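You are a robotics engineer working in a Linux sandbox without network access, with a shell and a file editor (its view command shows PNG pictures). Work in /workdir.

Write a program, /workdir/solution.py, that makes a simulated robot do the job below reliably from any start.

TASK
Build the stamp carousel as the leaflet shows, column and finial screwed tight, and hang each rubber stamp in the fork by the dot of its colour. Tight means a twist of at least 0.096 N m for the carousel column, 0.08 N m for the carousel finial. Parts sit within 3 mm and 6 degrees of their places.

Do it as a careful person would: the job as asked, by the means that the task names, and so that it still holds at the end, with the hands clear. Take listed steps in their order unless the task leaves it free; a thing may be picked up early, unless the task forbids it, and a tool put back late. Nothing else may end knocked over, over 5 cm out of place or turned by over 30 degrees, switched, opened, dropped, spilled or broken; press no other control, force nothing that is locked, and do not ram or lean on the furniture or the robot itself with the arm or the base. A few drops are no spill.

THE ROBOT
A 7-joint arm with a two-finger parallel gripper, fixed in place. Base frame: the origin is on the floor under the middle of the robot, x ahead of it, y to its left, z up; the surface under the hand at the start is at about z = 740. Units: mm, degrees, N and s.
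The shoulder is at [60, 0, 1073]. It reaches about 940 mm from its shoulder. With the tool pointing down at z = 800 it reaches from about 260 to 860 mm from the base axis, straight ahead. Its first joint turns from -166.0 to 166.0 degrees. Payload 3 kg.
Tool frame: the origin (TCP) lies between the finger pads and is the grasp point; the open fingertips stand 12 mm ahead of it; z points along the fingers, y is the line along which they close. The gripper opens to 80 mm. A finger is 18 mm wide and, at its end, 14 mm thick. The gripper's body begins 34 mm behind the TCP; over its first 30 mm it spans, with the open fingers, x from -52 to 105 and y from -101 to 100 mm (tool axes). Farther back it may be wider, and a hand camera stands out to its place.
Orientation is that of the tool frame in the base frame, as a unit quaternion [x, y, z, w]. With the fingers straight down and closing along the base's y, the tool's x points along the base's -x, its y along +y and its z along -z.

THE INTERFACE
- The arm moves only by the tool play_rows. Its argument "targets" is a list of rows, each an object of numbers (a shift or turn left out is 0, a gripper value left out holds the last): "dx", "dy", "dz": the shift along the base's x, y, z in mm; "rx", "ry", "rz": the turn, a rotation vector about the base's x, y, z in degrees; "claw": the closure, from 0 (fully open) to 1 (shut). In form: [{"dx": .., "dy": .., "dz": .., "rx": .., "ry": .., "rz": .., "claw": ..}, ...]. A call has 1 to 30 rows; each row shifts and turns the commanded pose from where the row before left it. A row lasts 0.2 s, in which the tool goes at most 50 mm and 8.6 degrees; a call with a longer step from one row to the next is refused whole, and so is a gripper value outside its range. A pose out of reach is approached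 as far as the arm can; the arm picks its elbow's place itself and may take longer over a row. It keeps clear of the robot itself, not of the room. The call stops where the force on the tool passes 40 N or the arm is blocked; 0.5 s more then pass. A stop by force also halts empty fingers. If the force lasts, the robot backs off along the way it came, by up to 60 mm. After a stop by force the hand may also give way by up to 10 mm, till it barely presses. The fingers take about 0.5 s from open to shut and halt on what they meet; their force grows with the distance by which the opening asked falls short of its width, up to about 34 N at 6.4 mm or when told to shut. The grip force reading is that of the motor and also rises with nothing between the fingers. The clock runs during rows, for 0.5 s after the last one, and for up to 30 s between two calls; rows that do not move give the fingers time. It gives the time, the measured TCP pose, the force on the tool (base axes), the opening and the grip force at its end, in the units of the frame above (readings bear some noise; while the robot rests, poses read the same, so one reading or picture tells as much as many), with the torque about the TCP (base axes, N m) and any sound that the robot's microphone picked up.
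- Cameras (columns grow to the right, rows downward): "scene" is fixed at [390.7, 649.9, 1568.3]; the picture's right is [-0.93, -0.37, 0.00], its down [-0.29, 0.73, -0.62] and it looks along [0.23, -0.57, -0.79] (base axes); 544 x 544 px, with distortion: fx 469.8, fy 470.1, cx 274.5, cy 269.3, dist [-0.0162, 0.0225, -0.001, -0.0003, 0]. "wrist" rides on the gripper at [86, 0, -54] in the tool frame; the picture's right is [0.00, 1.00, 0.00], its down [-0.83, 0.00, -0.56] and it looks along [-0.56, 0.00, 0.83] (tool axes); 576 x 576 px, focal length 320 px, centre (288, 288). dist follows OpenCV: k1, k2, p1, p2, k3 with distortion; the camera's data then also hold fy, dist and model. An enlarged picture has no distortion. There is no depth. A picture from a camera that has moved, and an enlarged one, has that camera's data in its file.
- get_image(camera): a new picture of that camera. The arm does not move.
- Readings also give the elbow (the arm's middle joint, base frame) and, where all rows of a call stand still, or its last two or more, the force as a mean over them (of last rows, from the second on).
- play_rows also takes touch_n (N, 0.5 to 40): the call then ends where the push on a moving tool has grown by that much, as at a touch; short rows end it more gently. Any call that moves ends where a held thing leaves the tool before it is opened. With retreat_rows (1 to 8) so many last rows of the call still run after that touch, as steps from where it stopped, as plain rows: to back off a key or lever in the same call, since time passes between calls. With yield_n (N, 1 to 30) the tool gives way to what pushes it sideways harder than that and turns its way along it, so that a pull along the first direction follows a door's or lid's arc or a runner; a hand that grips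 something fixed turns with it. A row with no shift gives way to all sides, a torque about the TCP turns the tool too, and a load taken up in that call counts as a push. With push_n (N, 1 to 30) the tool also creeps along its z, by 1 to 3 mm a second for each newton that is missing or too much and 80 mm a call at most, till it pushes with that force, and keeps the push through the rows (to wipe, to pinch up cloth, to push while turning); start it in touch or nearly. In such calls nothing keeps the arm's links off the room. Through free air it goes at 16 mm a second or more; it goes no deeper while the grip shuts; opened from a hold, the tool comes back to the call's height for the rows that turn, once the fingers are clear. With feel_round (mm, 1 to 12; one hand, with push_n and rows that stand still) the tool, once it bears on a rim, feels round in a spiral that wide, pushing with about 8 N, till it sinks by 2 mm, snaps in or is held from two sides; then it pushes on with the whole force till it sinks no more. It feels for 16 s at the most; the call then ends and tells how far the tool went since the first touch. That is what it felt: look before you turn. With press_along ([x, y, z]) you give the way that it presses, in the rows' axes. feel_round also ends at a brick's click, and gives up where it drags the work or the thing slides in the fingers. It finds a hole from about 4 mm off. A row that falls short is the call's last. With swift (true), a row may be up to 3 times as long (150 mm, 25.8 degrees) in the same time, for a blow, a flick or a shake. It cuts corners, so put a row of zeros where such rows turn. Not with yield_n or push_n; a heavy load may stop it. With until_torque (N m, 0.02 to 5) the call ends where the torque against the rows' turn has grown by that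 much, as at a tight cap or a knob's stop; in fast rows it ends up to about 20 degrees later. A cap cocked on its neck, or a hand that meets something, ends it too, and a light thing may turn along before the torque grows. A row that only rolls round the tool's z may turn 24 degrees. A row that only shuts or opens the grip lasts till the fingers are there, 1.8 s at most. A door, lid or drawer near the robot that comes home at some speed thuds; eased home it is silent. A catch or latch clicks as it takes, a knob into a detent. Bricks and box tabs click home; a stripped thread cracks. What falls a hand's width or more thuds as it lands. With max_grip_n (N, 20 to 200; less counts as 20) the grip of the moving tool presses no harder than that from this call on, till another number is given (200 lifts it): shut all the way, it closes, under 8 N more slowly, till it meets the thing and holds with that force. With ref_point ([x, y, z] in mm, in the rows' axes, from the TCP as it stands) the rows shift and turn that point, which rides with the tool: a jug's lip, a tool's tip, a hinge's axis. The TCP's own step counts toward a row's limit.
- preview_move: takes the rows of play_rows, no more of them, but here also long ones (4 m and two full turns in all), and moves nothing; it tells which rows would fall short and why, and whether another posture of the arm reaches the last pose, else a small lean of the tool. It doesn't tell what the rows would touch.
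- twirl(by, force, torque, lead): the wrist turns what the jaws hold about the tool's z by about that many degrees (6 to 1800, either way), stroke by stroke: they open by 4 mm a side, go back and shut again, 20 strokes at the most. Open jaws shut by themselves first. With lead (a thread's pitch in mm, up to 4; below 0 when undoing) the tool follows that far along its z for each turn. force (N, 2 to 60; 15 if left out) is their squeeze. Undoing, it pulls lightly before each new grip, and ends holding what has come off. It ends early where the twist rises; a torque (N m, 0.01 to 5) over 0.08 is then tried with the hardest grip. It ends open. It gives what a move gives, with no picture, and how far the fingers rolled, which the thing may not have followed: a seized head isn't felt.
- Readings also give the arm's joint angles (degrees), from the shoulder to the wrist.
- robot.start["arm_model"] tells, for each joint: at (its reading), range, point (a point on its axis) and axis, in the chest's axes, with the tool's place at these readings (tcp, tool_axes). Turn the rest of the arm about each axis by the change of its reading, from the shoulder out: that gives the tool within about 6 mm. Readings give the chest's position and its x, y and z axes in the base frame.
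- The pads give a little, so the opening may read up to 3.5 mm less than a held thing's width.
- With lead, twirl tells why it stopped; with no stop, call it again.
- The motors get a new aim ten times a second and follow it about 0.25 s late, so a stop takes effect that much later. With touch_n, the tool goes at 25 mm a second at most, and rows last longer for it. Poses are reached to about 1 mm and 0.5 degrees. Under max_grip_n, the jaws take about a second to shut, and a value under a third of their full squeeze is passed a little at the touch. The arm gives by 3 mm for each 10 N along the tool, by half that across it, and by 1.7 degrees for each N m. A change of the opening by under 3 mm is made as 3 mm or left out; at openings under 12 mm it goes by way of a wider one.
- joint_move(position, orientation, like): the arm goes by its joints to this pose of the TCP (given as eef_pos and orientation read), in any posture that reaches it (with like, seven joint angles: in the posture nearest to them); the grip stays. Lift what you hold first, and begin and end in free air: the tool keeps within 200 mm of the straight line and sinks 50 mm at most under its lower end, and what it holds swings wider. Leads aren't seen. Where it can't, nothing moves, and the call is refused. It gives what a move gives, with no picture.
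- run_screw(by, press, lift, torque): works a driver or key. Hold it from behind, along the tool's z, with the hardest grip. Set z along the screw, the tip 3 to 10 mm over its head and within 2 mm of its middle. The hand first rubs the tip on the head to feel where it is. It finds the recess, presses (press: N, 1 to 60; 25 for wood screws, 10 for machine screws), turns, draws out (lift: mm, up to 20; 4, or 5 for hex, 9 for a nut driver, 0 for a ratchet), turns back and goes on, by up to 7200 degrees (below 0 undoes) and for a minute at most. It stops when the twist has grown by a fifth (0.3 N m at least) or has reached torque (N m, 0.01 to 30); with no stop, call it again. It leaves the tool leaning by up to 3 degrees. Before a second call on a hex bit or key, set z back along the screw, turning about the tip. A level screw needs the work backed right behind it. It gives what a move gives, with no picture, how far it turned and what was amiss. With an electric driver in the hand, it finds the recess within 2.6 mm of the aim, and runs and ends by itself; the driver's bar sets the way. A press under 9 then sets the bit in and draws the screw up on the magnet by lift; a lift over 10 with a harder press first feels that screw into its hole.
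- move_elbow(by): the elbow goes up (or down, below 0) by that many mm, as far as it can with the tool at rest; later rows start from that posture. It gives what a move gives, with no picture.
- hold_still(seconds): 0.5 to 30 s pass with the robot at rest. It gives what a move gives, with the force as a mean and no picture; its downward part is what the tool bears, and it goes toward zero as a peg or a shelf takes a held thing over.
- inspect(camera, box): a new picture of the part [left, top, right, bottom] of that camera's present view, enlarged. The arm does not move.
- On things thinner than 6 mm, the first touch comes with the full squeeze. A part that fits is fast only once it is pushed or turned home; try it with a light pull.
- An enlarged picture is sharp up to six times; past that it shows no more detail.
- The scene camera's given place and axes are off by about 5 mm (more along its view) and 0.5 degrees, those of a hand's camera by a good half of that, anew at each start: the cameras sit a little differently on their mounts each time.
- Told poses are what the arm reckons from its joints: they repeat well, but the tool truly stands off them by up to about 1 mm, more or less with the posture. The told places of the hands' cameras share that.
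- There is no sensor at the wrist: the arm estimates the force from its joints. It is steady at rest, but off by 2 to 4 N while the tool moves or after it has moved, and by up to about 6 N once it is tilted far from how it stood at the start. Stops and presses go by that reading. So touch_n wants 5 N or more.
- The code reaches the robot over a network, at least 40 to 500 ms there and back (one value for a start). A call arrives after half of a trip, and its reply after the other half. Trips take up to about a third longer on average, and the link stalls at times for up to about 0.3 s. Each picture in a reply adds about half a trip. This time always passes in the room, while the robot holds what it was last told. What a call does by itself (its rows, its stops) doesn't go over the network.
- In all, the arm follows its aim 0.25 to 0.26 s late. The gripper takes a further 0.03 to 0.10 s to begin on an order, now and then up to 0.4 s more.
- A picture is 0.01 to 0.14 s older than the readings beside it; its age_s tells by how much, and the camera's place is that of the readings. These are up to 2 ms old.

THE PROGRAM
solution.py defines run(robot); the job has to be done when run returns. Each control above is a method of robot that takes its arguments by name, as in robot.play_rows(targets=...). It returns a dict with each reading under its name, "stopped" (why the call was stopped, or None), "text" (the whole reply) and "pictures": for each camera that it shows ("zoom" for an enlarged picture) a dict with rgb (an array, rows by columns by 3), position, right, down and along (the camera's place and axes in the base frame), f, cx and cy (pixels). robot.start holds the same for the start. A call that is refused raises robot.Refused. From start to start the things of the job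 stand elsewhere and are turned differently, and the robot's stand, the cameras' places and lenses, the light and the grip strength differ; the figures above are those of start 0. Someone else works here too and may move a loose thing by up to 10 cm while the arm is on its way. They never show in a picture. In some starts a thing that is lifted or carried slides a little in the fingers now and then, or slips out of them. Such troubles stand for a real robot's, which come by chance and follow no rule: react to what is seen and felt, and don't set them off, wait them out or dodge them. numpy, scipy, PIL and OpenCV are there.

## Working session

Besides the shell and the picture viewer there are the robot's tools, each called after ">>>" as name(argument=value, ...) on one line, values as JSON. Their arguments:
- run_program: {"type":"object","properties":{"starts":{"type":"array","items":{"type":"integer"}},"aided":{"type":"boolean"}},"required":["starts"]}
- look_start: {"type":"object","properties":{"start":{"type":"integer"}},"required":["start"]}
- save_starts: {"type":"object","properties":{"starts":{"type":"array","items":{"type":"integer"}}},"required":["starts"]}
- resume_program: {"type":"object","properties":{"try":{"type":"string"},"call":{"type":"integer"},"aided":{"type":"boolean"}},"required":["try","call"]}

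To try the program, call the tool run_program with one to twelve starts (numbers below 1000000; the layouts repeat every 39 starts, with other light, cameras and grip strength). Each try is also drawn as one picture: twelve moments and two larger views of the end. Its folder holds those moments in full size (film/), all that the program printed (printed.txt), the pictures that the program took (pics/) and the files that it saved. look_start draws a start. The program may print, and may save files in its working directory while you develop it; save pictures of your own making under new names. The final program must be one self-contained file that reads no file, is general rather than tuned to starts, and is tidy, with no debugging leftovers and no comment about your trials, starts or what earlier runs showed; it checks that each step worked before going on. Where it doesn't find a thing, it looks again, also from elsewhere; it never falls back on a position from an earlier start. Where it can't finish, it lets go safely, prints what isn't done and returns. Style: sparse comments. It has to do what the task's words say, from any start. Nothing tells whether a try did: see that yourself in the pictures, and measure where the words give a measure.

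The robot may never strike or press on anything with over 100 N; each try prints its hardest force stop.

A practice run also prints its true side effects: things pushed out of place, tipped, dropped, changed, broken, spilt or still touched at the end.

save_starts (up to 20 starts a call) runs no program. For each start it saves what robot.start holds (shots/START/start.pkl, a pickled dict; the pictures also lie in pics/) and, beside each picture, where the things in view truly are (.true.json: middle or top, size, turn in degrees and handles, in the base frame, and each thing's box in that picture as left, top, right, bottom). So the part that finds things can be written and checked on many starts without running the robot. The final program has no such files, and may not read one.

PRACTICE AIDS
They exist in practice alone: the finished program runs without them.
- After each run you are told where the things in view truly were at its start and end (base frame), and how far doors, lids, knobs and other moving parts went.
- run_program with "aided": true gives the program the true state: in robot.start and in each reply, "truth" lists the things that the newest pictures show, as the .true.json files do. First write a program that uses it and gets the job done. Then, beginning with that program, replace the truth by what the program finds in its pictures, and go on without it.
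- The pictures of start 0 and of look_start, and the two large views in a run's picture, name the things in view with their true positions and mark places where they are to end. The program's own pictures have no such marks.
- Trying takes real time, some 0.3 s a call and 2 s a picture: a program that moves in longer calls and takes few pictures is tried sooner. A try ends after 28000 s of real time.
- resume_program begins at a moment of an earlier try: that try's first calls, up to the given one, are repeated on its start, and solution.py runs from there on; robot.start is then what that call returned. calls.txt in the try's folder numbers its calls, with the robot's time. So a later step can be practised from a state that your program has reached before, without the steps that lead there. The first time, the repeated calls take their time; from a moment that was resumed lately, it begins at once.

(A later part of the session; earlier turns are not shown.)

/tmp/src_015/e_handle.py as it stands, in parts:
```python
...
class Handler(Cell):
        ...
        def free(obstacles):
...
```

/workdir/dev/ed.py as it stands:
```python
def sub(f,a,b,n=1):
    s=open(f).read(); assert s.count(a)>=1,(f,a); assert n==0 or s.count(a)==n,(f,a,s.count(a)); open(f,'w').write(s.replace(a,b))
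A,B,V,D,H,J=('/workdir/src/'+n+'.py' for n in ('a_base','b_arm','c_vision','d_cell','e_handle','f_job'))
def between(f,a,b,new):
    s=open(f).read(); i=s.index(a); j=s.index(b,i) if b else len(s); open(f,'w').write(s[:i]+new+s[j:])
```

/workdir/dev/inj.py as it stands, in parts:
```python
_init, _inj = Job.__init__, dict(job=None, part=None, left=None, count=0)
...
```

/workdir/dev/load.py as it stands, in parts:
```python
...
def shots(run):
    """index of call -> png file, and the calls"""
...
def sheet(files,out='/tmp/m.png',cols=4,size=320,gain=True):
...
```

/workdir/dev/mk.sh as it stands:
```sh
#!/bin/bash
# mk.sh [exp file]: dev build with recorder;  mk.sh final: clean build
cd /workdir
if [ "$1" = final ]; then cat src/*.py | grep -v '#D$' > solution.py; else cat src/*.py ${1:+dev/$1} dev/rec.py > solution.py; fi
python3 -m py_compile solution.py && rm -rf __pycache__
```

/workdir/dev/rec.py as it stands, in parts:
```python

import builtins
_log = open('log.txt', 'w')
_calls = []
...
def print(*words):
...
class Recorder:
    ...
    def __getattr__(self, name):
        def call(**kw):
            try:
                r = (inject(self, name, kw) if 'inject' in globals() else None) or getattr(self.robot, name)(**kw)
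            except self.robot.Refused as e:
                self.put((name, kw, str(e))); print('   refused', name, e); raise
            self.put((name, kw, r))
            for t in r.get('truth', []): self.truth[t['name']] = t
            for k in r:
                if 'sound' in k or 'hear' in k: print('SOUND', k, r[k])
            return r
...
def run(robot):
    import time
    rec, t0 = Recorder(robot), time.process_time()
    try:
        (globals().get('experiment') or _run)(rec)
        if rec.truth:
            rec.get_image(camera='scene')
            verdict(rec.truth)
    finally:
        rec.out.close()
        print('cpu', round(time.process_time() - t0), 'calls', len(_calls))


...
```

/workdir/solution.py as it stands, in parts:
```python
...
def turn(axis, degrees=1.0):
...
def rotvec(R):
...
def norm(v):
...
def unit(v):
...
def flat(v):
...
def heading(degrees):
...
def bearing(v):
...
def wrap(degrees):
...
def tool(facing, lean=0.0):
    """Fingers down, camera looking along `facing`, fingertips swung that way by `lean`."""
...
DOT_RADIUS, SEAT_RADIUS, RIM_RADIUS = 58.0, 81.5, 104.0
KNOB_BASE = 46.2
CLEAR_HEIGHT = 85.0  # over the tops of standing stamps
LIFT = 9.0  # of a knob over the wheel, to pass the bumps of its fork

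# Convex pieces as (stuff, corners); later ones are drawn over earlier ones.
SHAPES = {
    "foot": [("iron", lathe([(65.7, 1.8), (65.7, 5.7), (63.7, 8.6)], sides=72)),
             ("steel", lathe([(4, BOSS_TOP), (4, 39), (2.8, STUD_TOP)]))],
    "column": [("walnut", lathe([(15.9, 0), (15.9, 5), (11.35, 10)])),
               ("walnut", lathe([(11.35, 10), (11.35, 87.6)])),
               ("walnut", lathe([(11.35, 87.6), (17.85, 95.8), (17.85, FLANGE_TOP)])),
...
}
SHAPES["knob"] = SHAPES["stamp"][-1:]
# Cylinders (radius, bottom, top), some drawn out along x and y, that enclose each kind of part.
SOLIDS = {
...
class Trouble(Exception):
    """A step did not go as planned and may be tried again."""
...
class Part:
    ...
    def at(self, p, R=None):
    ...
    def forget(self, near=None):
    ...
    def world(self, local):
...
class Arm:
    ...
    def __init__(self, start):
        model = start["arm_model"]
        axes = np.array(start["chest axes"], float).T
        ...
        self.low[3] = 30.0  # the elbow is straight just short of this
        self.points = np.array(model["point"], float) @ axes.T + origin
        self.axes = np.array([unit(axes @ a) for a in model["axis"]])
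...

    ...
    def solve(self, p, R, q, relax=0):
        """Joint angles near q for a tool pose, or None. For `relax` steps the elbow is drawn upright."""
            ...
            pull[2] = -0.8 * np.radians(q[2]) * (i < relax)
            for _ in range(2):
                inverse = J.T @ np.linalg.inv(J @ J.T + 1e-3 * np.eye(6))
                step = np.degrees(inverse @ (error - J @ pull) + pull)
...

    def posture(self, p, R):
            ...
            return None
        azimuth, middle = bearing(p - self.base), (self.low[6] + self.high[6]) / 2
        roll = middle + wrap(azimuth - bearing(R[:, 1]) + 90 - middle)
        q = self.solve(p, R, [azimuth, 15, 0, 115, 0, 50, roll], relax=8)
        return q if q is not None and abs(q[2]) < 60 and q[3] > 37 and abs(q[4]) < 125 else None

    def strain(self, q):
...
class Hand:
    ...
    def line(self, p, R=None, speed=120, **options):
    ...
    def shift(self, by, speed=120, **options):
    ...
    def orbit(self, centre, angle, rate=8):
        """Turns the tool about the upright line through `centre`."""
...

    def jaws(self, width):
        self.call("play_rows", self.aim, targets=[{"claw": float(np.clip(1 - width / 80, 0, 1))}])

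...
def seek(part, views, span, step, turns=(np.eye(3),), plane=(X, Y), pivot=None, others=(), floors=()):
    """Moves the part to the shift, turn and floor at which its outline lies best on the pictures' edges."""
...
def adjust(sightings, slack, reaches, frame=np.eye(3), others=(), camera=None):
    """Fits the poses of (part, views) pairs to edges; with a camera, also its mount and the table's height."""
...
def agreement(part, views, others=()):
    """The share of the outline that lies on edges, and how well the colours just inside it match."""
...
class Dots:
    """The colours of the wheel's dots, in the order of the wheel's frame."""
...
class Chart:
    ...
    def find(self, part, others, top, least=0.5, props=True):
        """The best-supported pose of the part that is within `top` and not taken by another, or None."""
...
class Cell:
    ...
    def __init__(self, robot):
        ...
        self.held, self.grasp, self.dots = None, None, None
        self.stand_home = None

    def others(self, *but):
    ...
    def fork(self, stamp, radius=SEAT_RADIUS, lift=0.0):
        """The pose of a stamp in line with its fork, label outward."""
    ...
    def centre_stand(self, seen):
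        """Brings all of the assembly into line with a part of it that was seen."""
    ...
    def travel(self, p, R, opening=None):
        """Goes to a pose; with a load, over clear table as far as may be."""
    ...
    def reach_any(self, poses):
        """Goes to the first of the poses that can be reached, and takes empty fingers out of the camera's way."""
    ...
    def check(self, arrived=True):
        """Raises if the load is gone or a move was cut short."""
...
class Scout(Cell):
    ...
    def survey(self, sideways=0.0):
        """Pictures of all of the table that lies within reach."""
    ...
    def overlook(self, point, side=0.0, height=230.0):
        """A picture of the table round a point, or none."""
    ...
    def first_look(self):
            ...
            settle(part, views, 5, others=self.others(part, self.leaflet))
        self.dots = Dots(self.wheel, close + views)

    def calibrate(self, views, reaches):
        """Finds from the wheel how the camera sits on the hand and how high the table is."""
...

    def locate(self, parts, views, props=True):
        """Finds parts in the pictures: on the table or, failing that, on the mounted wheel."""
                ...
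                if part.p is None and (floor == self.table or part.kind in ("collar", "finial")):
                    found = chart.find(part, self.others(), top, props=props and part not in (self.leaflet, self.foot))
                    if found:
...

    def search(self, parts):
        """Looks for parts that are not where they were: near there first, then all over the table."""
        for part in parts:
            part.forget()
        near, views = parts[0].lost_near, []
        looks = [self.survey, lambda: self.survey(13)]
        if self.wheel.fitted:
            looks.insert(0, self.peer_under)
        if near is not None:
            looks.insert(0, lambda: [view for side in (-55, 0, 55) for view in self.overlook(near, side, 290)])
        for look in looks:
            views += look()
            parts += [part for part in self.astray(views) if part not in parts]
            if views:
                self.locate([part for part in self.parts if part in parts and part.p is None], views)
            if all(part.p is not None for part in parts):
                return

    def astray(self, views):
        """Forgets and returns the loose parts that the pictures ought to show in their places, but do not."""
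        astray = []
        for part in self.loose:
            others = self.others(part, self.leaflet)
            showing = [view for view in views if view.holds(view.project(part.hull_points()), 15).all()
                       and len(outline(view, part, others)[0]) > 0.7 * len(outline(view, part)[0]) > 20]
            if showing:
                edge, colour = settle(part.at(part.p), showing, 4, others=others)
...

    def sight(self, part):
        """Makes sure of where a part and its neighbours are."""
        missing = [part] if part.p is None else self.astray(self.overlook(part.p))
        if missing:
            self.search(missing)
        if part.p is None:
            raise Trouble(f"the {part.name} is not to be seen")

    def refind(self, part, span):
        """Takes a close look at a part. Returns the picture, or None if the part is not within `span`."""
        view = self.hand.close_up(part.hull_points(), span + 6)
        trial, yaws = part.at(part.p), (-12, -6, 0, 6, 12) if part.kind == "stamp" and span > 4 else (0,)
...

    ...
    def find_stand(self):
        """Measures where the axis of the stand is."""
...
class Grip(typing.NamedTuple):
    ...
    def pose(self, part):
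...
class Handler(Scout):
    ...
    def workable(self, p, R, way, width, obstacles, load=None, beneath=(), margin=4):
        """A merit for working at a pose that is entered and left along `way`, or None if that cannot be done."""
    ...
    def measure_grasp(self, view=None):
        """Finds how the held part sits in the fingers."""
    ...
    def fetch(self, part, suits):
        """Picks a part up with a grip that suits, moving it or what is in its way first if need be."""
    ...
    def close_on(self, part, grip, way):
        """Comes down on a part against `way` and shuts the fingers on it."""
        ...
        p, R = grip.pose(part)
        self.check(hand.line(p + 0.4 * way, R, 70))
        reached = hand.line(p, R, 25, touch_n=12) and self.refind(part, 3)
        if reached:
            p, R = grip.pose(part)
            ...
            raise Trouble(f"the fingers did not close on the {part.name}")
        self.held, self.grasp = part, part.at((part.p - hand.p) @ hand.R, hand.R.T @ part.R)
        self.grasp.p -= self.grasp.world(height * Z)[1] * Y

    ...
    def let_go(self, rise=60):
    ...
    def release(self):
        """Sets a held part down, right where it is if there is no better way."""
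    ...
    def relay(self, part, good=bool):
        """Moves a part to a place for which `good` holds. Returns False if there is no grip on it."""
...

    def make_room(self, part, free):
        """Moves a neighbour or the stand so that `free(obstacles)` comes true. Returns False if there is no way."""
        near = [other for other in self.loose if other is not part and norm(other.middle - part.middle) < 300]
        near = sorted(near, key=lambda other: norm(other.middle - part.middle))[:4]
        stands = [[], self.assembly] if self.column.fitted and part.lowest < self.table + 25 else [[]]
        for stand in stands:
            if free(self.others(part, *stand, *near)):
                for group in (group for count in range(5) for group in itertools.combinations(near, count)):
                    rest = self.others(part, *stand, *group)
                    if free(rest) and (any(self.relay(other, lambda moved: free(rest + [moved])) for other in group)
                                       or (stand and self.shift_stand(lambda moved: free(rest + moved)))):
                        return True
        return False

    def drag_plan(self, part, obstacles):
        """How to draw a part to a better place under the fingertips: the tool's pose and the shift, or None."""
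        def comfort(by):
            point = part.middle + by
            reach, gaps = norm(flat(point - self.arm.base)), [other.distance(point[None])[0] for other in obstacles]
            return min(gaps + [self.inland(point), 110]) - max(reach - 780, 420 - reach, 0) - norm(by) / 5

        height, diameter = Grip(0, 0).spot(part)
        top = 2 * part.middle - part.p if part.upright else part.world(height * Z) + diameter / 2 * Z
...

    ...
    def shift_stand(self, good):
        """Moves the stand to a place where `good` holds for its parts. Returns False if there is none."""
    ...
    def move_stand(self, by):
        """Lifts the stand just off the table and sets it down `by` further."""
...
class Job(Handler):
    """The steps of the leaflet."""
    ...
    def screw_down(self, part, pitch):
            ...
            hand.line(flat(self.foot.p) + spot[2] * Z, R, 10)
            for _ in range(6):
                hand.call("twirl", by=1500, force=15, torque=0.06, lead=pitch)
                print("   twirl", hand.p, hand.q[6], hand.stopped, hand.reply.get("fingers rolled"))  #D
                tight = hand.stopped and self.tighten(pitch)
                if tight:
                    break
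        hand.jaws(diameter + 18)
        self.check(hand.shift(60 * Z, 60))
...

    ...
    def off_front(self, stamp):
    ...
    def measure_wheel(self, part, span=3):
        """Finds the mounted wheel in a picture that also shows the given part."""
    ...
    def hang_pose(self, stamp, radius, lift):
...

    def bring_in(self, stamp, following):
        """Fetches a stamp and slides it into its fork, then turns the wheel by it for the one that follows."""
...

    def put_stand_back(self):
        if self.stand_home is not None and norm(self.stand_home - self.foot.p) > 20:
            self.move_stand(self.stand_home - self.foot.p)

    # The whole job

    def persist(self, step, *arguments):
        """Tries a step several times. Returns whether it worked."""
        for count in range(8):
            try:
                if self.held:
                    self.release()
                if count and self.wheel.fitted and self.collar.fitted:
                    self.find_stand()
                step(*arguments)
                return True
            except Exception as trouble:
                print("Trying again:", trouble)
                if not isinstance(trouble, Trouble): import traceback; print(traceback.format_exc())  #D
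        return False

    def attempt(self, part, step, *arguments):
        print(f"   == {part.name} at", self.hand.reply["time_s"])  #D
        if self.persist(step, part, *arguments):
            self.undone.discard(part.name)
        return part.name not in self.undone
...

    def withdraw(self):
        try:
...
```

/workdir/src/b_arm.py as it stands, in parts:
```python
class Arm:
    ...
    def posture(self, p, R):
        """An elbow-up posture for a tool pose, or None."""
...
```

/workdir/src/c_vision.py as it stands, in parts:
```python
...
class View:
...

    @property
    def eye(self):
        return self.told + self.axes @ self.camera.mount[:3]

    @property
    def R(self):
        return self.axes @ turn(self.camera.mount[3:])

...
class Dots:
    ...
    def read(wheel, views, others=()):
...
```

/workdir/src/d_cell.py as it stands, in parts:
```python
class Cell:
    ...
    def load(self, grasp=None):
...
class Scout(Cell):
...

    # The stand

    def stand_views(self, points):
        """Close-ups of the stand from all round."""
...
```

```bash
cd /workdir; ls runs | tail -20; du -sh runs; df -h /workdir | tail -1; grep -n "wheel \|hung \|review\|== " runs/019_start10/log.txt | tail -75
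```

```text
015_start4
015_start5
016_start2
016_start27
016_start28
016_start3
016_start37
016_start38
016_start4
016_start5
017_start28
018_start27
018_start28
018_start3
019_start10
019_start37
019_start38
019_start6
019_start7
019_start8
2.3G	runs
/dev/vda        252G  3.8G   78G   5% /
197:[686]    look wheel 0.96 [609.94 199.74 867.62] [-0.18 -0.07 -0.01] [0. 0. 1.]
205:[713]    wheel 0.89 [0.05 0.26 0.1 ] [-0.05  0.18  0.02] [0. 0. 1.]
207:[716]    wheel 0.84 [-0.1   0.28  0.41] [0.21 0.05 0.09] [ 0. -0.  1.]
210:[733]    look wheel 0.98 [610.24 198.87 867.76] [ 0.36 -1.42 -0.37] [0. 0. 1.]
212:[738]    wheel 0.88 [-0.21  0.37 -0.04] [ 0.12 -0.05  0.1 ] [ 0. -0.  1.]
213:[738]    hung black stamp 0.46 0.82 [-0.35  0.25  0.78] [ 0.11  0.44 -0.45]
214:[738]    hung black stamp 0.83 0.67 [-0.64  3.86 -0.2 ] [-0.14  0.03 -0.11]
217:[754]    wheel 0.91 [ 0.04 -0.12  0.05] [-0.02  0.02  0.01] [ 0. -0.  1.]
218:[754]    hung black stamp 0.82 0.67 [-0.12  0.1  -0.34] [ 0.33 -0.21  2.24]
219:[754]    == brown stamp at 1571.1
227:[776]    wheel 0.9 [ 0.19  0.16 -0.15] [ 0.1   0.12 -0.06] [ 0. -0.  1.]
229:[779]    wheel 0.86 [-0.1   0.06 -0.19] [-0.1   0.16 -0.01] [ 0.01 -0.    1.  ]
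232:[795]    look wheel 0.99 [610.15 199.01 867.6 ] [-0.01 -0.33  0.17] [0. 0. 1.]
234:[800]    wheel 0.88 [0.07 0.   0.11] [0.04 0.03 0.01] [0. 0. 1.]
235:[800]    hung brown stamp 0.47 0.73 [-0.29  0.13  0.75] [0.56 0.21 1.53]
236:[800]    hung brown stamp 0.83 0.62 [-0.72  4.08 -0.23] [-0.19 -0.02 -0.23]
239:[816]    wheel 0.9 [ 0.   -0.13 -0.07] [-0.04 -0.04 -0.09] [0. 0. 1.]
240:[816]    hung brown stamp 0.84 0.59 [-0.29 -0.37 -0.4 ] [-0.17 -0.03 -0.33]
241:[816]    == pink stamp at 1668.1
248:[838]    wheel 0.76 [ 0.23 -0.44 -0.21] [-0.06  0.04 -0.48] [0. 0. 1.]
250:[841]    wheel 0.85 [-0.31  0.34  0.37] [0.02 0.02 0.43] [0. 0. 1.]
252:[854]    wheel 0.86 [ 0.32  0.11 -0.27] [ 0.2   0.05 -0.54] [ 0. -0.  1.]
253:[854]    hung pink stamp 0.9 0.7 [-0.47  0.79 -0.03] [0.06 0.06 0.22]
254:[854]    == purple stamp at 1723.6
262:[876]    wheel 0.9 [-0.01  0.36 -0.18] [-0.21  0.14 -0.08] [0. 0. 1.]
264:[879]    wheel 0.85 [0.2  0.12 0.17] [-0.03 -0.27  0.04] [-0.  0.  1.]
266:[891]    wheel 0.88 [-0.31 -0.23 -0.17] [ 0.07  0.21 -0.02] [0. 0. 1.]
267:[891]    hung purple stamp 0.84 0.49 [ 0.2  -0.5  -0.33] [-0.19 -0.07 -2.33]
268:[891]    == blue stamp at 1778.8
276:[910]    look wheel 0.95 [610.73 199.34 868.05] [0.37 0.19 0.71] [0. 0. 1.]
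278:[928]    look wheel 0.98 [633.93 336.2  867.83] [-0.87 -0.4  -0.22] [0. 0. 1.]
287:[949]    look wheel 0.99 [634.04 336.23 867.59] [ 0.11  0.03 -0.24] [0. 0. 1.]
289:[967]    look wheel 0.99 [602.84 388.05 867.52] [-1.06 -0.05 -0.08] [-0.  0.  1.]
306:[1016]    wheel 0.9 [-0.23  0.02  0.25] [-0.14  0.25 -0.04] [0. 0. 1.]
308:[1019]    wheel 0.84 [-0.09  0.2  -0.3 ] [-0.07  0.13  0.  ] [0.01 0.   1.  ]
310:[1032]    wheel 0.85 [ 0.89 -0.    0.02] [ 0.43  0.15 -0.62] [0. 0. 1.]
311:[1032]    hung blue stamp 0.9 0.39 [-0.02 -0.3  -0.19] [-0.2  -0.01  0.3 ]
312:[1032]    == green stamp at 2057.2
322:[1068]    look wheel 0.97 [603.29 388.21 867.88] [-0.11 -0.06  0.4 ] [0. 0. 1.]
361:[1252]    look wheel 0.97 [603.31 388.2  867.62] [ 0.02 -0.01 -0.26] [0. 0. 1.]
377:[1307]    wheel 0.9 [-0.08 -0.11 -0.17] [-0.08  0.18 -0.03] [0. 0. 1.]
379:[1310]    wheel 0.85 [-0.06  0.19 -0.03] [-0.08 -0.08  0.01] [0.   0.01 1.  ]
381:[1321]    wheel 0.89 [ 0.22 -0.02  0.11] [ 0.31 -0.    0.05] [ 0. -0.  1.]
382:[1321]    hung green stamp 0.92 0.41 [ 0.39 -0.13 -0.24] [-0.22  0.09  0.11]
383:[1332]    look wheel 0.97 [603.39 388.17 867.72] [ 0.01 -0.09  0.19] [0. 0. 1.]
385:[1350]    look wheel 0.97 [610.99 200.03 867.48] [-0.01  0.33 -0.24] [0. 0. 1.]
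386:[1359]    wheel 0.96 [-0.18 -0.27  0.03] [ 0.01 -0.08 -0.02] [-0.  0.  1.]
387:[1359]    review white stamp 0.86 0.76 [0.73 3.69 0.01]
388:[1359]    review black stamp 0.89 0.85 [0.72 2.25 0.  ]
389:[1359]    review yellow stamp 0.95 0.7 [ 0.51 -0.56  0.  ]
390:[1359]    review orange stamp 0.94 0.68 [ 0.66 -0.41  0.  ]
391:[1359]    review red stamp 0.96 0.66 [0.73 2.14 0.01]
392:[1359]    review brown stamp 0.91 0.83 [-0.05  1.11 -0.  ]
393:[1359]    review pink stamp 0.88 0.88 [-0.63  1.35 -0.  ]
394:[1359]    review purple stamp 0.91 0.65 [-0.43 -0.19  0.  ]
395:[1359]    review blue stamp 0.96 0.44 [-0.11 -0.3   0.  ]
396:[1359]    review green stamp 0.93 0.63 [ 0.15 -0.16  0.  ]
397:[1359]    == white stamp at 2573.1
398:[1364]    wheel 0.87 [0.07 0.27 0.3 ] [0.06 0.08 0.05] [0. 0. 1.]
399:[1364]    hung orange stamp 0.92 0.68 [ 0.66 -0.48 -0.25] [-0.21 -0.01 -0.72]
402:[1385]    wheel 0.86 [ 0.18  0.19 -0.29] [-0.01  0.05 -0.27] [-0. -0.  1.]
403:[1385]    hung white stamp 0.62 0.74 [0.77 1.91 1.04] [-0.45 -0.28  0.64]
406:[1401]    wheel 0.88 [ 0.02 -0.25  0.04] [-0.   -0.01 -0.36] [-0. -0.  1.]
407:[1401]    hung white stamp 0.89 0.58 [-0.66 -0.28 -0.04] [-0.22  0.05  0.33]
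408:[1412]    wheel 0.97 [ 0.05 -0.18  0.15] [-0.12  0.12 -0.12] [0. 0. 1.]
409:[1412]    review white stamp 0.89 0.7 [-0.89 -0.34 -0.  ]
410:[1412]    review black stamp 0.9 0.88 [ 0.31  1.05 -0.  ]
411:[1412]    review yellow stamp 0.97 0.63 [-0.37 -0.35  0.  ]
412:[1412]    review orange stamp 0.97 0.64 [-0.51 -0.43  0.  ]
413:[1412]    review red stamp 0.96 0.75 [ 0.37  0.64 -0.  ]
414:[1412]    review brown stamp 0.91 0.8 [0.37 0.85 0.  ]
415:[1412]    review pink stamp 0.94 0.88 [0.28 2.24 0.  ]
416:[1412]    review purple stamp 0.92 0.74 [0.33 1.36 0.  ]
417:[1412]    review blue stamp 0.95 0.61 [0.01 1.22 0.  ]
418:[1412]    review green stamp 0.91 0.57 [-0.66  0.75  0.  ]
```

```bash
cd /workdir; export OMP_NUM_THREADS=1; cat > /tmp/a.py <<'E'
exec(open('/workdir/dev/load.py').read())
F,C=shots('019_start10')
sheet([F[i] for i in (1307,1310,1321,1016,1019,1032,1359,1412)],cols=4,size=400)
E
python3 /tmp/a.py
```

```text
(no output)
```

View /tmp/m.png

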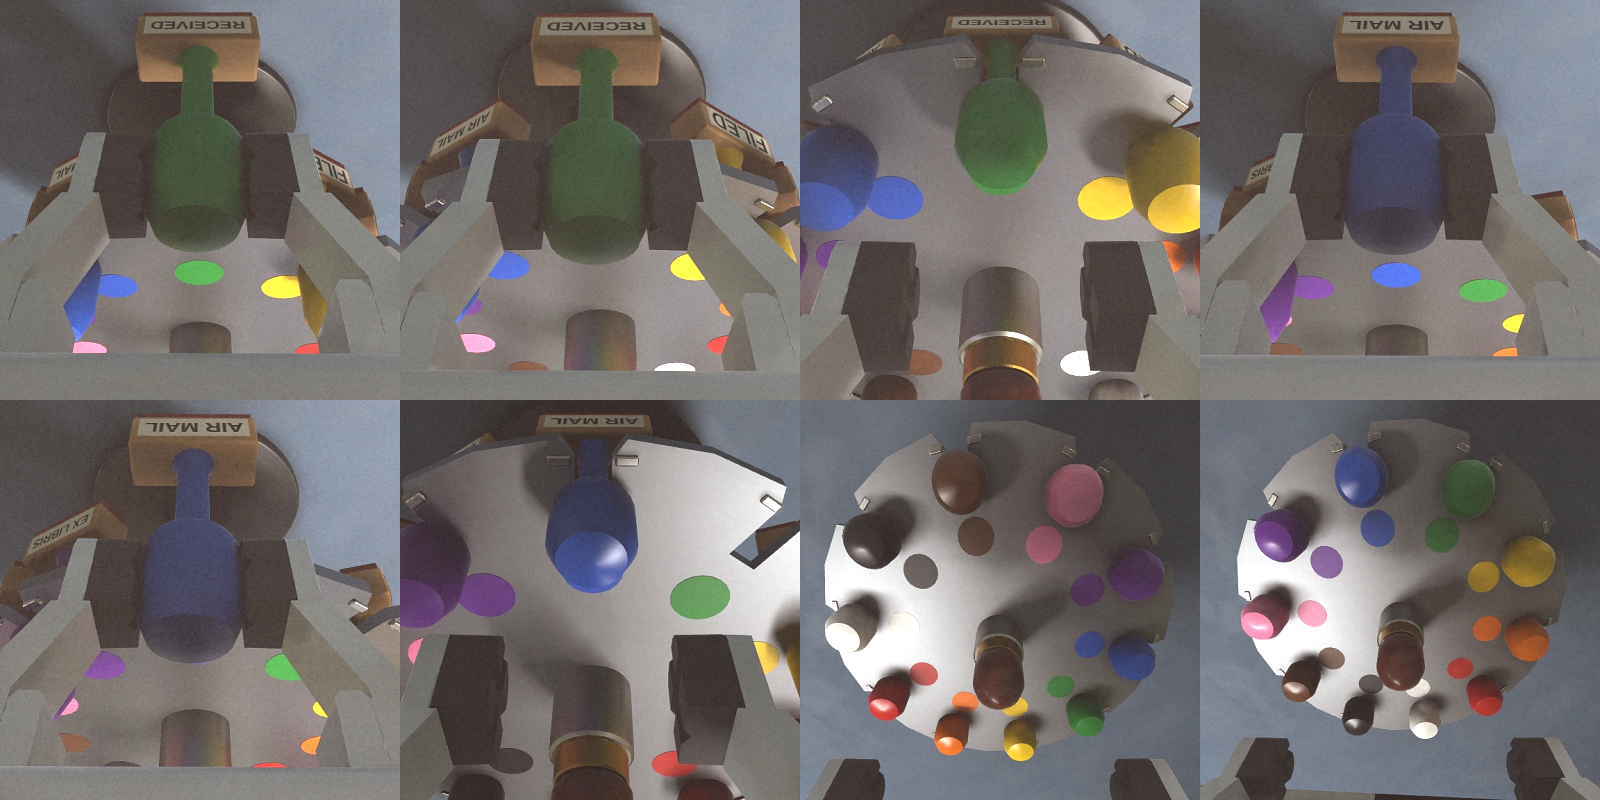

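```bash
cd /workdir; export OMP_NUM_THREADS=1; cp -r src dev/old/src_019; cat > /tmp/e.py <<'E'
exec(open('/workdir/dev/ed.py').read())
R='/workdir/dev/rec.py'
sub(R,'''        def call(**kw):
            try:''','''        def call(**kw):
            if len(_calls) > CAP or time.time() - _t0 > 5400: raise Capped()
            try:''')
sub(R,'''import builtins
''','''import builtins, time
CAP, _t0 = 2400, time.time()
class Capped(BaseException): pass
''')
sub(R,'''    finally:
        rec.out.close()''','''    except Capped:
        print('CAPPED')
    finally:
        rec.out.close()''')
sub(R,'''    import time
    rec, t0 = Recorder(robot), time.process_time()''','''    global _t0
    _t0 = time.time()
    rec, t0 = Recorder(robot), time.process_time()''')

# arm
sub(B,'''        azimuth, middle = bearing(p - self.base), (self.low[6] + self.high[6]) / 2
        roll = middle + wrap(azimuth - bearing(R[:, 1]) + 90 - middle)
        q = self.solve(p, R, [azimuth, 15, 0, 115, 0, 50, roll], relax=8)
        return q if q is not None and abs(q[2]) < 60 and q[3] > 37 and abs(q[4]) < 125 else None
''','''        q = self.solve(p, R, [bearing(p - self.base), 15, 0, 115, 0, 50, self.mid_roll + self.roll(p, R)], relax=8)
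        return q if q is not None and abs(q[2]) < 60 and q[3] > 37 and abs(q[4]) < 125 else None

    def roll(self, p, R):
        """How far the last joint is from the middle of its range, for a tool that points about down."""
        return wrap(bearing(p - self.base) - bearing(R[:, 1]) + 90 - self.mid_roll)

    def rolls_freely(self, *poses):
        """Whether the tool can go from pose to pose with the last joint clear of its stops."""
        rolls = np.array([self.roll(*pose) for pose in poses])
        return abs(rolls).max() < self.high[6] - self.mid_roll - 3 and np.ptp(rolls) < 200
''')
sub(B,'''        self.points = np.array(model["point"]''','''        self.mid_roll = (self.low[6] + self.high[6]) / 2
        self.points = np.array(model["point"]''')
sub(B,'''    def jaws(self, width):''','''    def unwind(self):
        """Raises an elbow that has swung out, after rolling the tool away from its stop."""
        if abs(self.q[2]) > 45:
            away = turn(Z, 40 * np.sign(self.q[6] - self.arm.mid_roll))
            self.shift(50 * Z, 25, touch_n=10)
            self.line(self.aim[0], away @ self.aim[1], 25, touch_n=10)
            self.call("move_elbow", by=400)

    def jaws(self, width):''')

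# cell
sub(D,'''        self.dots = Dots(self.wheel, close + views)
''','''        self.dots = Dots(self.wheel, close + views)
        self.search([part for part in self.parts if part.p is None])
''')
sub(D,'def locate(self, parts, views, props=True):','def locate(self, parts, views, least=0.5, props=True):')
sub(D,'chart.find(part, self.others(), top, props=props and part not in (self.leaflet, self.foot))','chart.find(part, self.others(), top, least, props and part not in (self.leaflet, self.foot))')
between(D,'    def search(self, parts):','    def astray(','''    def search(self, parts):
        """Looks for parts that are not where they were: near there first, then all over the table."""
        for part in parts:
            part.forget()
        near, views = next((part.lost_near for part in parts if part.lost_near is not None), None), []
        looks = [self.survey, lambda: self.survey(13)]
        if self.wheel.fitted:
            looks.insert(0, self.peer_under)
        if near is not None:
            looks.insert(0, lambda: [view for side in (-55, 0, 55) for view in self.overlook(near, side, 290)])
        for look in looks:
            if all(part.p is not None for part in parts):
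                return
            views += look()
            parts += [part for part in self.astray(views) if part not in parts]
            if views:
                missing = [part for part in self.parts if part in parts and part.p is None]
                self.locate(missing, views, 0.5 if look is looks[-1] else 0.6)
        for part in parts:
            part.lost_near = None

    def find_lost(self):
        """Looks for all that has gone missing since the last search: it could lie in the hand's way."""
        self.search([part for part in self.parts if part.p is None and part.lost_near is not None])

''')
between(D,'    def sight(self, part):','    def refind(','''    def sight(self, part):
        """Makes sure of where a part and its neighbours are."""
        for _ in range(3):
            missing = [part] if part.p is None else self.astray(self.overlook(part.p))
            self.search(missing)
            if part.p is None:
                raise Trouble(f"the {part.name} is not to be seen")
            if part not in missing:
                return

''')

# handle
sub(H,'''        self.check(hand.line(p + 0.4 * way, R, 70))
        reached = hand.line(p, R, 25, touch_n=12) and self.refind(part, 3)
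''','''        self.check(hand.line(p + way, R, 70))
        reached = hand.line(p, R, 25, touch_n=12) and self.refind(part, 3)
''')
between(H,'    def make_room(self, part, free):','    def drag_plan(','''    def make_room(self, part, free):
        """Moves a neighbour or the stand so that `free(obstacles)` comes true. Returns False if there is no way."""
        def without(group):
            return self.others(part, *group, *(self.assembly if self.foot in group else ()))

        near = [other for other in self.loose if other is not part and norm(other.middle - part.middle) < 300]
        near = sorted(near, key=lambda other: norm(other.middle - part.middle))[:4]
        near += [self.foot] if self.column.fitted and part.lowest < self.table + 25 else []
        if not free(without(near)):
            return False
        groups, enough = [group for count in range(1, 6) for group in itertools.combinations(near, count)], []
        for group in sorted(groups, key=lambda group: self.foot in group):
            rest = without(group)
            if not any(fewer <= set(group) for fewer in enough) and free(rest):
                enough.append(set(group))
                print("   make room", part.name, [other.name for other in group])  #D
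                if any(self.shift_stand(lambda moved: free(rest + moved)) if other is self.foot
                       else self.relay(other, lambda moved: free(rest + [moved])) for other in group):
                    return True
        return False

''')

# job
between(J,'    def bring_in(self, stamp, following):','    def put_stand_back(','''    def take_as_hung(self, stamp):
        (stamp.p, stamp.R), stamp.fitted = self.fork(stamp), True

    def bring_in(self, stamp, following):
        """Fetches a stamp and slides it into its fork, then turns the wheel by it for the one that follows."""
        hand = self.hand
        self.fetch(stamp, self.suits_hanging)
        self.travel(*self.hang_pose(stamp, 145, LIFT))
        for radius in (145, 120):
            self.measure_wheel(stamp, 8 if radius > 130 else 3)
            if norm(self.hang_pose(stamp, radius, LIFT)[0] - hand.p) > 25:
                self.travel(*self.hang_pose(stamp, 145, LIFT))
            if not self.arm.rolls_freely(hand.aim, self.hang_pose(stamp, SEAT_RADIUS, 0)):
                raise Trouble(f"the {stamp.colour} fork is turned away")
            self.check(hand.line(*self.hang_pose(stamp, 120 if radius > 130 else 114, LIFT), 30))
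        here = self.off_front(stamp)
        there = np.clip(here + wrap(HANDY - self.off_front(following)), *TURN_RANGE) if following else here
        self.seat_stamp(stamp, there - here)

    def seat_stamp(self, stamp, angle, lift=LIFT):
        """Moves the held stamp to the end of its fork and leaves it there, having turned the wheel by `angle`."""
        hand = self.hand
        try:
            self.check(hand.line(*self.hang_pose(stamp, SEAT_RADIUS + 0.7 * lift, lift), 20, touch_n=8))
            if abs(angle) > 3:
                self.check(hand.orbit(self.wheel.p, angle))
                self.centre_stand(self.wheel.at(self.wheel.p, turn(Z, angle) @ self.wheel.R))
            self.measure_grasp()
            self.check(hand.line(*self.hang_pose(stamp, SEAT_RADIUS, 0.55 * lift), 15))
            self.check(hand.line(*self.hang_pose(stamp, SEAT_RADIUS, 0.2), 10))
        except Trouble:
            outward = flat(hand.p - self.wheel.p)
            if self.held and norm(outward) > 94:
                hand.shift(55 * unit(outward), 25, touch_n=15)
                raise
            if self.held:
                hand.shift(min(self.hang_pose(stamp, SEAT_RADIUS, 0)[0][2] - hand.p[2], 0) * Z, 10, touch_n=7)
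                self.let_go(50)
            else:  # it may have fallen into its fork
                hand.shift(50 * Z, 60)
            self.take_as_hung(stamp)
            raise
        self.let_go(50)
        self.take_as_hung(stamp)

    def find_hung(self, stamp):
        """The pose of a stamp in its fork, seen from where its block shows under the rim. If not there, it is lost."""
        for sides in ((0, 14, -14, 28, -28), (18, -18, 32, -32)):
            outward = self.front + self.off_front(stamp)
            poses = ((self.wheel.p + radius * heading(outward + side) + 48 * Z, tool(outward + side + 180, lean))
                     for radius, lean in ((125, 0), (105, 0), (105, -12)) for side in sides)
            if not self.reach_any(pose for pose in poses if self.arm.rolls_freely(pose)):
                raise Trouble(f"the {stamp.colour} fork cannot be looked at")
            view, best = self.measure_wheel(stamp, 8), (0.55, None)
            others = [self.wheel] + [other for other in self.hung if other is not stamp]
            for span, yaws in ((3, range(-12, 13, 4)), (21, range(-90, 90, 6))):
                trial = stamp.at(stamp.p)
                seek(trial, [view], span, 1.5, [turn(Z, yaw) for yaw in yaws], others=others)
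                adjust([(trial, [view])], [3, 3, 0, 1.5, 1.5, 6], [3, 2, 1.5, 1, 0.7, 0.6], stamp.R, others)
                edge, colour = agreement(trial, [view], others)
                print("   hung", stamp.name, round(edge, 2), round(colour, 2), self.misfit(trial), rotvec(stamp.R.T @ trial.R))  #D
                if edge > best[0] and colour > 0.2:
                    best = (edge, trial)
                if best[0] > 0.8:
                    break
            if best[1]:
                return best[1]
        stamp.forget()
        raise Trouble(f"the {stamp.name} is not in its fork")

    def misfit(self, seen):
        """How far a hung stamp is out from the end of its fork, and how far it is turned."""
        p, R = self.fork(seen)
        return ((seen.world(KNOB_BASE * Z) - p) @ R)[1], norm(rotvec(R.T @ seen.R))

    def seat_again(self, stamp, seen, angle=0.0):
        """Takes hold of a hung stamp, turns the wheel by it and seats it anew. Returns False if there is no grip."""
        lift = LIFT if angle or self.misfit(seen)[0] > 5 else 2.0
        seen = seen.at(seen.p, turn(Z, bearing(seen.R[:, 0])))
        for grip in (Grip(spin, 0) for spin in (0, 15, -15, 30, -30)):
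            poses = [grip.pose(seen), grip.pose(stamp)]
            if self.arm.rolls_freely(*poses) and all(
                    self.workable(*pose, 50 * Z, 34, self.others(*self.assembly)) is not None for pose in poses):
                self.travel(poses[0][0] + 50 * Z, poses[0][1], 34)
                stamp.p, stamp.R = seen.p, seen.R
                self.close_on(stamp, grip, 50 * Z)
                stamp.fitted = False
                self.hand.shift(lift * Z, 15)
                self.seat_stamp(stamp, angle, lift)
                return True
        return False

    def touch_up(self, stamp):
        """Looks at a hung stamp and puts it straight if need be."""
        for _ in range(4):
            seen = self.find_hung(stamp)
            out, turned = self.misfit(seen)
            if out < 2.2 and turned < 4.2:
                return
            if not self.seat_again(stamp, seen):
                self.bring_round(stamp)
        raise Trouble(f"the {stamp.name} is not well seated")

    def bring_round(self, stamp):
        """Turns the wheel, by stamps that hang in it, till this stamp's fork is on the near side."""
        low, high = TURN_RANGE
        for _ in range(3):
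            off = self.off_front(stamp)
            turns = [(end - self.off_front(other), other) for other in self.hung for end in range(low, high + 1, 5)
                     if low - 10 < self.off_front(other) < high + 15]
            if low - 5 < off < high + 10 or not turns:
                return
            angle, handle = min(turns, key=lambda item: abs(wrap(off + item[0] - HANDY)) + abs(item[0]) / 10)
            if abs(angle) > 10 and self.seat_again(handle, self.find_hung(handle), angle):
                self.touch_up(handle)

    def hang(self, stamp, following=None):
        if stamp.p is None:  # not to be found on the table
            self.take_as_hung(stamp)
        if not stamp.fitted:
            self.bring_round(stamp)
            self.bring_in(stamp, following)
        self.touch_up(stamp)

    def hang_all(self, first, later):
        waiting = list(first)
        while waiting:
            stamp = min(waiting, key=lambda other: abs(wrap(self.off_front(other) - HANDY)))
            waiting.remove(stamp)
            following = min(waiting or later, default=None,
                            key=lambda other: abs(wrap(self.off_front(other) - self.off_front(stamp) - 5)))
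            self.attempt(stamp, self.hang, following)

    def review(self):
        """Goes round the wheel and sees to every stamp. Returns whether all were found as they should be."""
        handled = self.handled
        for stamp in sorted(self.stamps, key=lambda other: self.arm.roll(*Grip(0, 0).pose(other.at(*self.fork(other))))):
            self.attempt(stamp, self.hang)
        return self.handled == handled

''')
between(J,'    def put_stand_back(','    # The whole job','''    def put_stand_back(self):
        self.move_stand(self.stand_home - self.foot.p)

''')
sub(J,'''        for count in range(8):
            try:
                if self.held:
                    self.release()
                if count and self.wheel.fitted and self.collar.fitted:
                    self.find_stand()
                step(*arguments)''','''        for count in range(8):
            if self.hand.reply["time_s"] > TIME_LIMIT:
                break
            try:
                if count:
                    self.hand.unwind()
                if self.held:
                    self.release()
                if count and self.wheel.fitted and self.collar.fitted:
                    self.find_stand()
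                self.find_lost()
                step(*arguments)''')
sub(J,'''        if self.persist(step, part, *arguments):
            self.undone.discard(part.name)''','''        self.undone.add(part.name)
        if self.persist(step, part, *arguments):
            self.undone.remove(part.name)''')
between(J,'''        for _ in range(2):
            self.persist(self.put_stand_back)''','    def withdraw(','''        for _ in range(6):
            if self.review():
                if self.stand_home is None or norm(self.stand_home - self.foot.p) < 20:
                    return
                self.persist(self.put_stand_back)

''')
sub(D,'''        self.stand_home = None
''','''        self.stand_home, self.handled = None, 0
''')
sub(H,'''        self.held, self.grasp = part, part.at((part.p - hand.p) @ hand.R, hand.R.T @ part.R)
''','''        self.handled += 1
        self.held, self.grasp = part, part.at((part.p - hand.p) @ hand.R, hand.R.T @ part.R)
''')
sub(A,'''SHAPES["knob"] = SHAPES["stamp"][-1:]
''','')
sub(A,'''LIFT = 9.0  # of a knob over the wheel, to pass the bumps of its fork
''','''LIFT = 9.0  # of a knob over the wheel, to pass the bumps of its fork
HANDY, TURN_RANGE = 20, (-55, 90)  # bearings of a fork, from the wheel's near side, that suit the wrist
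TIME_LIMIT = 7000.0
''')
E
python3 /tmp/e.py; cat >> dev/inj.py <<'E'


_let_go = Job.let_go
SKEW_P = 0.25


def _skewed(self, rise=60):
    part, hand, rng = self.held, self.hand, _inj['rng']
    if part.kind == 'stamp' and rise == 50 and rng.random() < SKEW_P:
        angle, out = rng.choice([-1, 1]) * rng.choice([3, 5, 8, 15, 30, 45]), rng.choice([0, 0, 1.5, 2.5, 4])
        if self.arm.rolls_freely(hand.aim, (hand.aim[0], turn(Z, angle) @ hand.aim[1])):
            hand.line(hand.aim[0] + out * unit(flat(hand.p - self.wheel.p)) + Z, turn(Z, angle) @ hand.aim[1], 20)
            hand.shift(-Z, 10)
            print('SKEW', part.name, angle, out)
    _let_go(self, rise)


Job.let_go = _skewed
E
sed -i 's/^DROP_P, DROP_MAX = .*/DROP_P, DROP_MAX = 0.3, 3/' dev/inj.py
dev/mk.sh inj.py; python3 -m pyflakes solution.py 2>&1 | head
```

```text
python3.13: No module named pyflakes
```

```bash
cd /workdir; export OMP_NUM_THREADS=1; cat > /tmp/e.py <<'E'
exec(open('/workdir/dev/ed.py').read())
sub(J,'''        self.undone.add(part.name)
        if self.persist(step, part, *arguments):
            self.undone.remove(part.name)''','''        if self.has_time:
            self.undone.add(part.name)
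        if self.persist(step, part, *arguments):
            self.undone.remove(part.name)''')
sub(J,'''            if self.hand.reply["time_s"] > TIME_LIMIT:
                break
''','''            if not self.has_time:
                break
''')
sub(J,'''    # The stand

    def measure_fitted''','''    @property
    def has_time(self):
        return self.hand.reply["time_s"] < TIME_LIMIT

    # The stand

    def measure_fitted''')
E
python3 /tmp/e.py; dev/mk.sh inj.py; cat > /tmp/t.py <<'E'
exec(open('/workdir/dev/load.py').read())
g={}; exec(''.join(open(f'/workdir/src/{n}.py').read() for n in ('a_base','b_arm','c_vision','d_cell','e_handle','f_job')),g)
F,C=shots('019_start10')
class Rb:
    start=C[0][2]
    class Refused(Exception): pass
job=g['Job'](Rb())
arm=job.arm
for stand in ([550,0],[700,100]):
  c=np.r_[stand,868.]
  front=bearing(arm.base-c); out=[]
  for off in range(-180,180,12):
    o=front+off; ok=None
    for radius,lean in ((125,0),(105,0),(105,-12)):
        for side in (0,14,-14,28,-28):
            pose=(c+radius*heading(o+side)+48*Z,tool(o+side+180,lean))
            if ok is None and arm.rolls_freely(pose) and arm.posture(*pose) is not None: ok=(radius,side,int(arm.posture(*pose)[6]),int(arm.posture(*pose)[2]))
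    out.append((off,ok))
  print(out)
E
python3 /tmp/t.py
```

```text
[(-180, (125, 0, -179, 0)), (-168, (125, 0, -189, 0)), (-156, (125, 0, -199, 0)), (-144, (125, -14, -197, 0)), (-132, (125, -28, -195, 0)), (-120, (125, 28, 106, 0)), (-108, (125, 14, 108, 0)), (-96, (125, 0, 109, 0)), (-84, (125, 0, 98, 0)), (-72, (125, 0, 86, 0)), (-60, (125, 0, 74, 0)), (-48, (125, 0, 60, 0)), (-36, (125, 0, 46, 0)), (-24, (125, 0, 31, 0)), (-12, (125, 0, 16, 0)), (0, (125, 0, 0, 0)), (12, (125, 0, -16, 0)), (24, (125, 0, -31, 0)), (36, (125, 0, -46, 0)), (48, (125, 0, -60, 0)), (60, (125, 0, -74, 0)), (72, (125, 0, -86, 0)), (84, (125, 0, -98, 0)), (96, (125, 0, -109, 0)), (108, (125, 0, -120, 0)), (120, (125, 0, -131, 0)), (132, (125, 0, -141, 0)), (144, (125, 0, -151, 0)), (156, (125, 0, -160, 0)), (168, (125, 0, -170, 0))]
[(-180, (125, 0, -179, 0)), (-168, (125, 0, -190, 0)), (-156, (125, -14, -188, 0)), (-144, (125, -14, -198, 0)), (-132, (125, -28, -196, 0)), (-120, (125, 28, 102, 0)), (-108, (125, 14, 104, 0)), (-96, (125, 0, 106, 0)), (-84, (125, 0, 95, 0)), (-72, (125, 0, 83, 0)), (-60, (125, 0, 70, 0)), (-48, (125, 0, 57, 0)), (-36, (125, 0, 43, 0)), (-24, (125, 0, 29, 0)), (-12, (125, 0, 14, 0)), (0, (125, 0, 0, 0)), (12, (125, 0, -14, 0)), (24, (125, 0, -29, 0)), (36, (125, 0, -43, 0)), (48, (125, 0, -57, 0)), (60, (125, 0, -70, 0)), (72, (125, 0, -83, 0)), (84, (125, 0, -95, 0)), (96, (125, 0, -106, 0)), (108, (125, 0, -117, 0)), (120, (125, 0, -128, 0)), (132, (125, 0, -139, 0)), (144, (125, 0, -149, 0)), (156, (125, 0, -159, 0)), (168, (125, 0, -169, 0))]
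```

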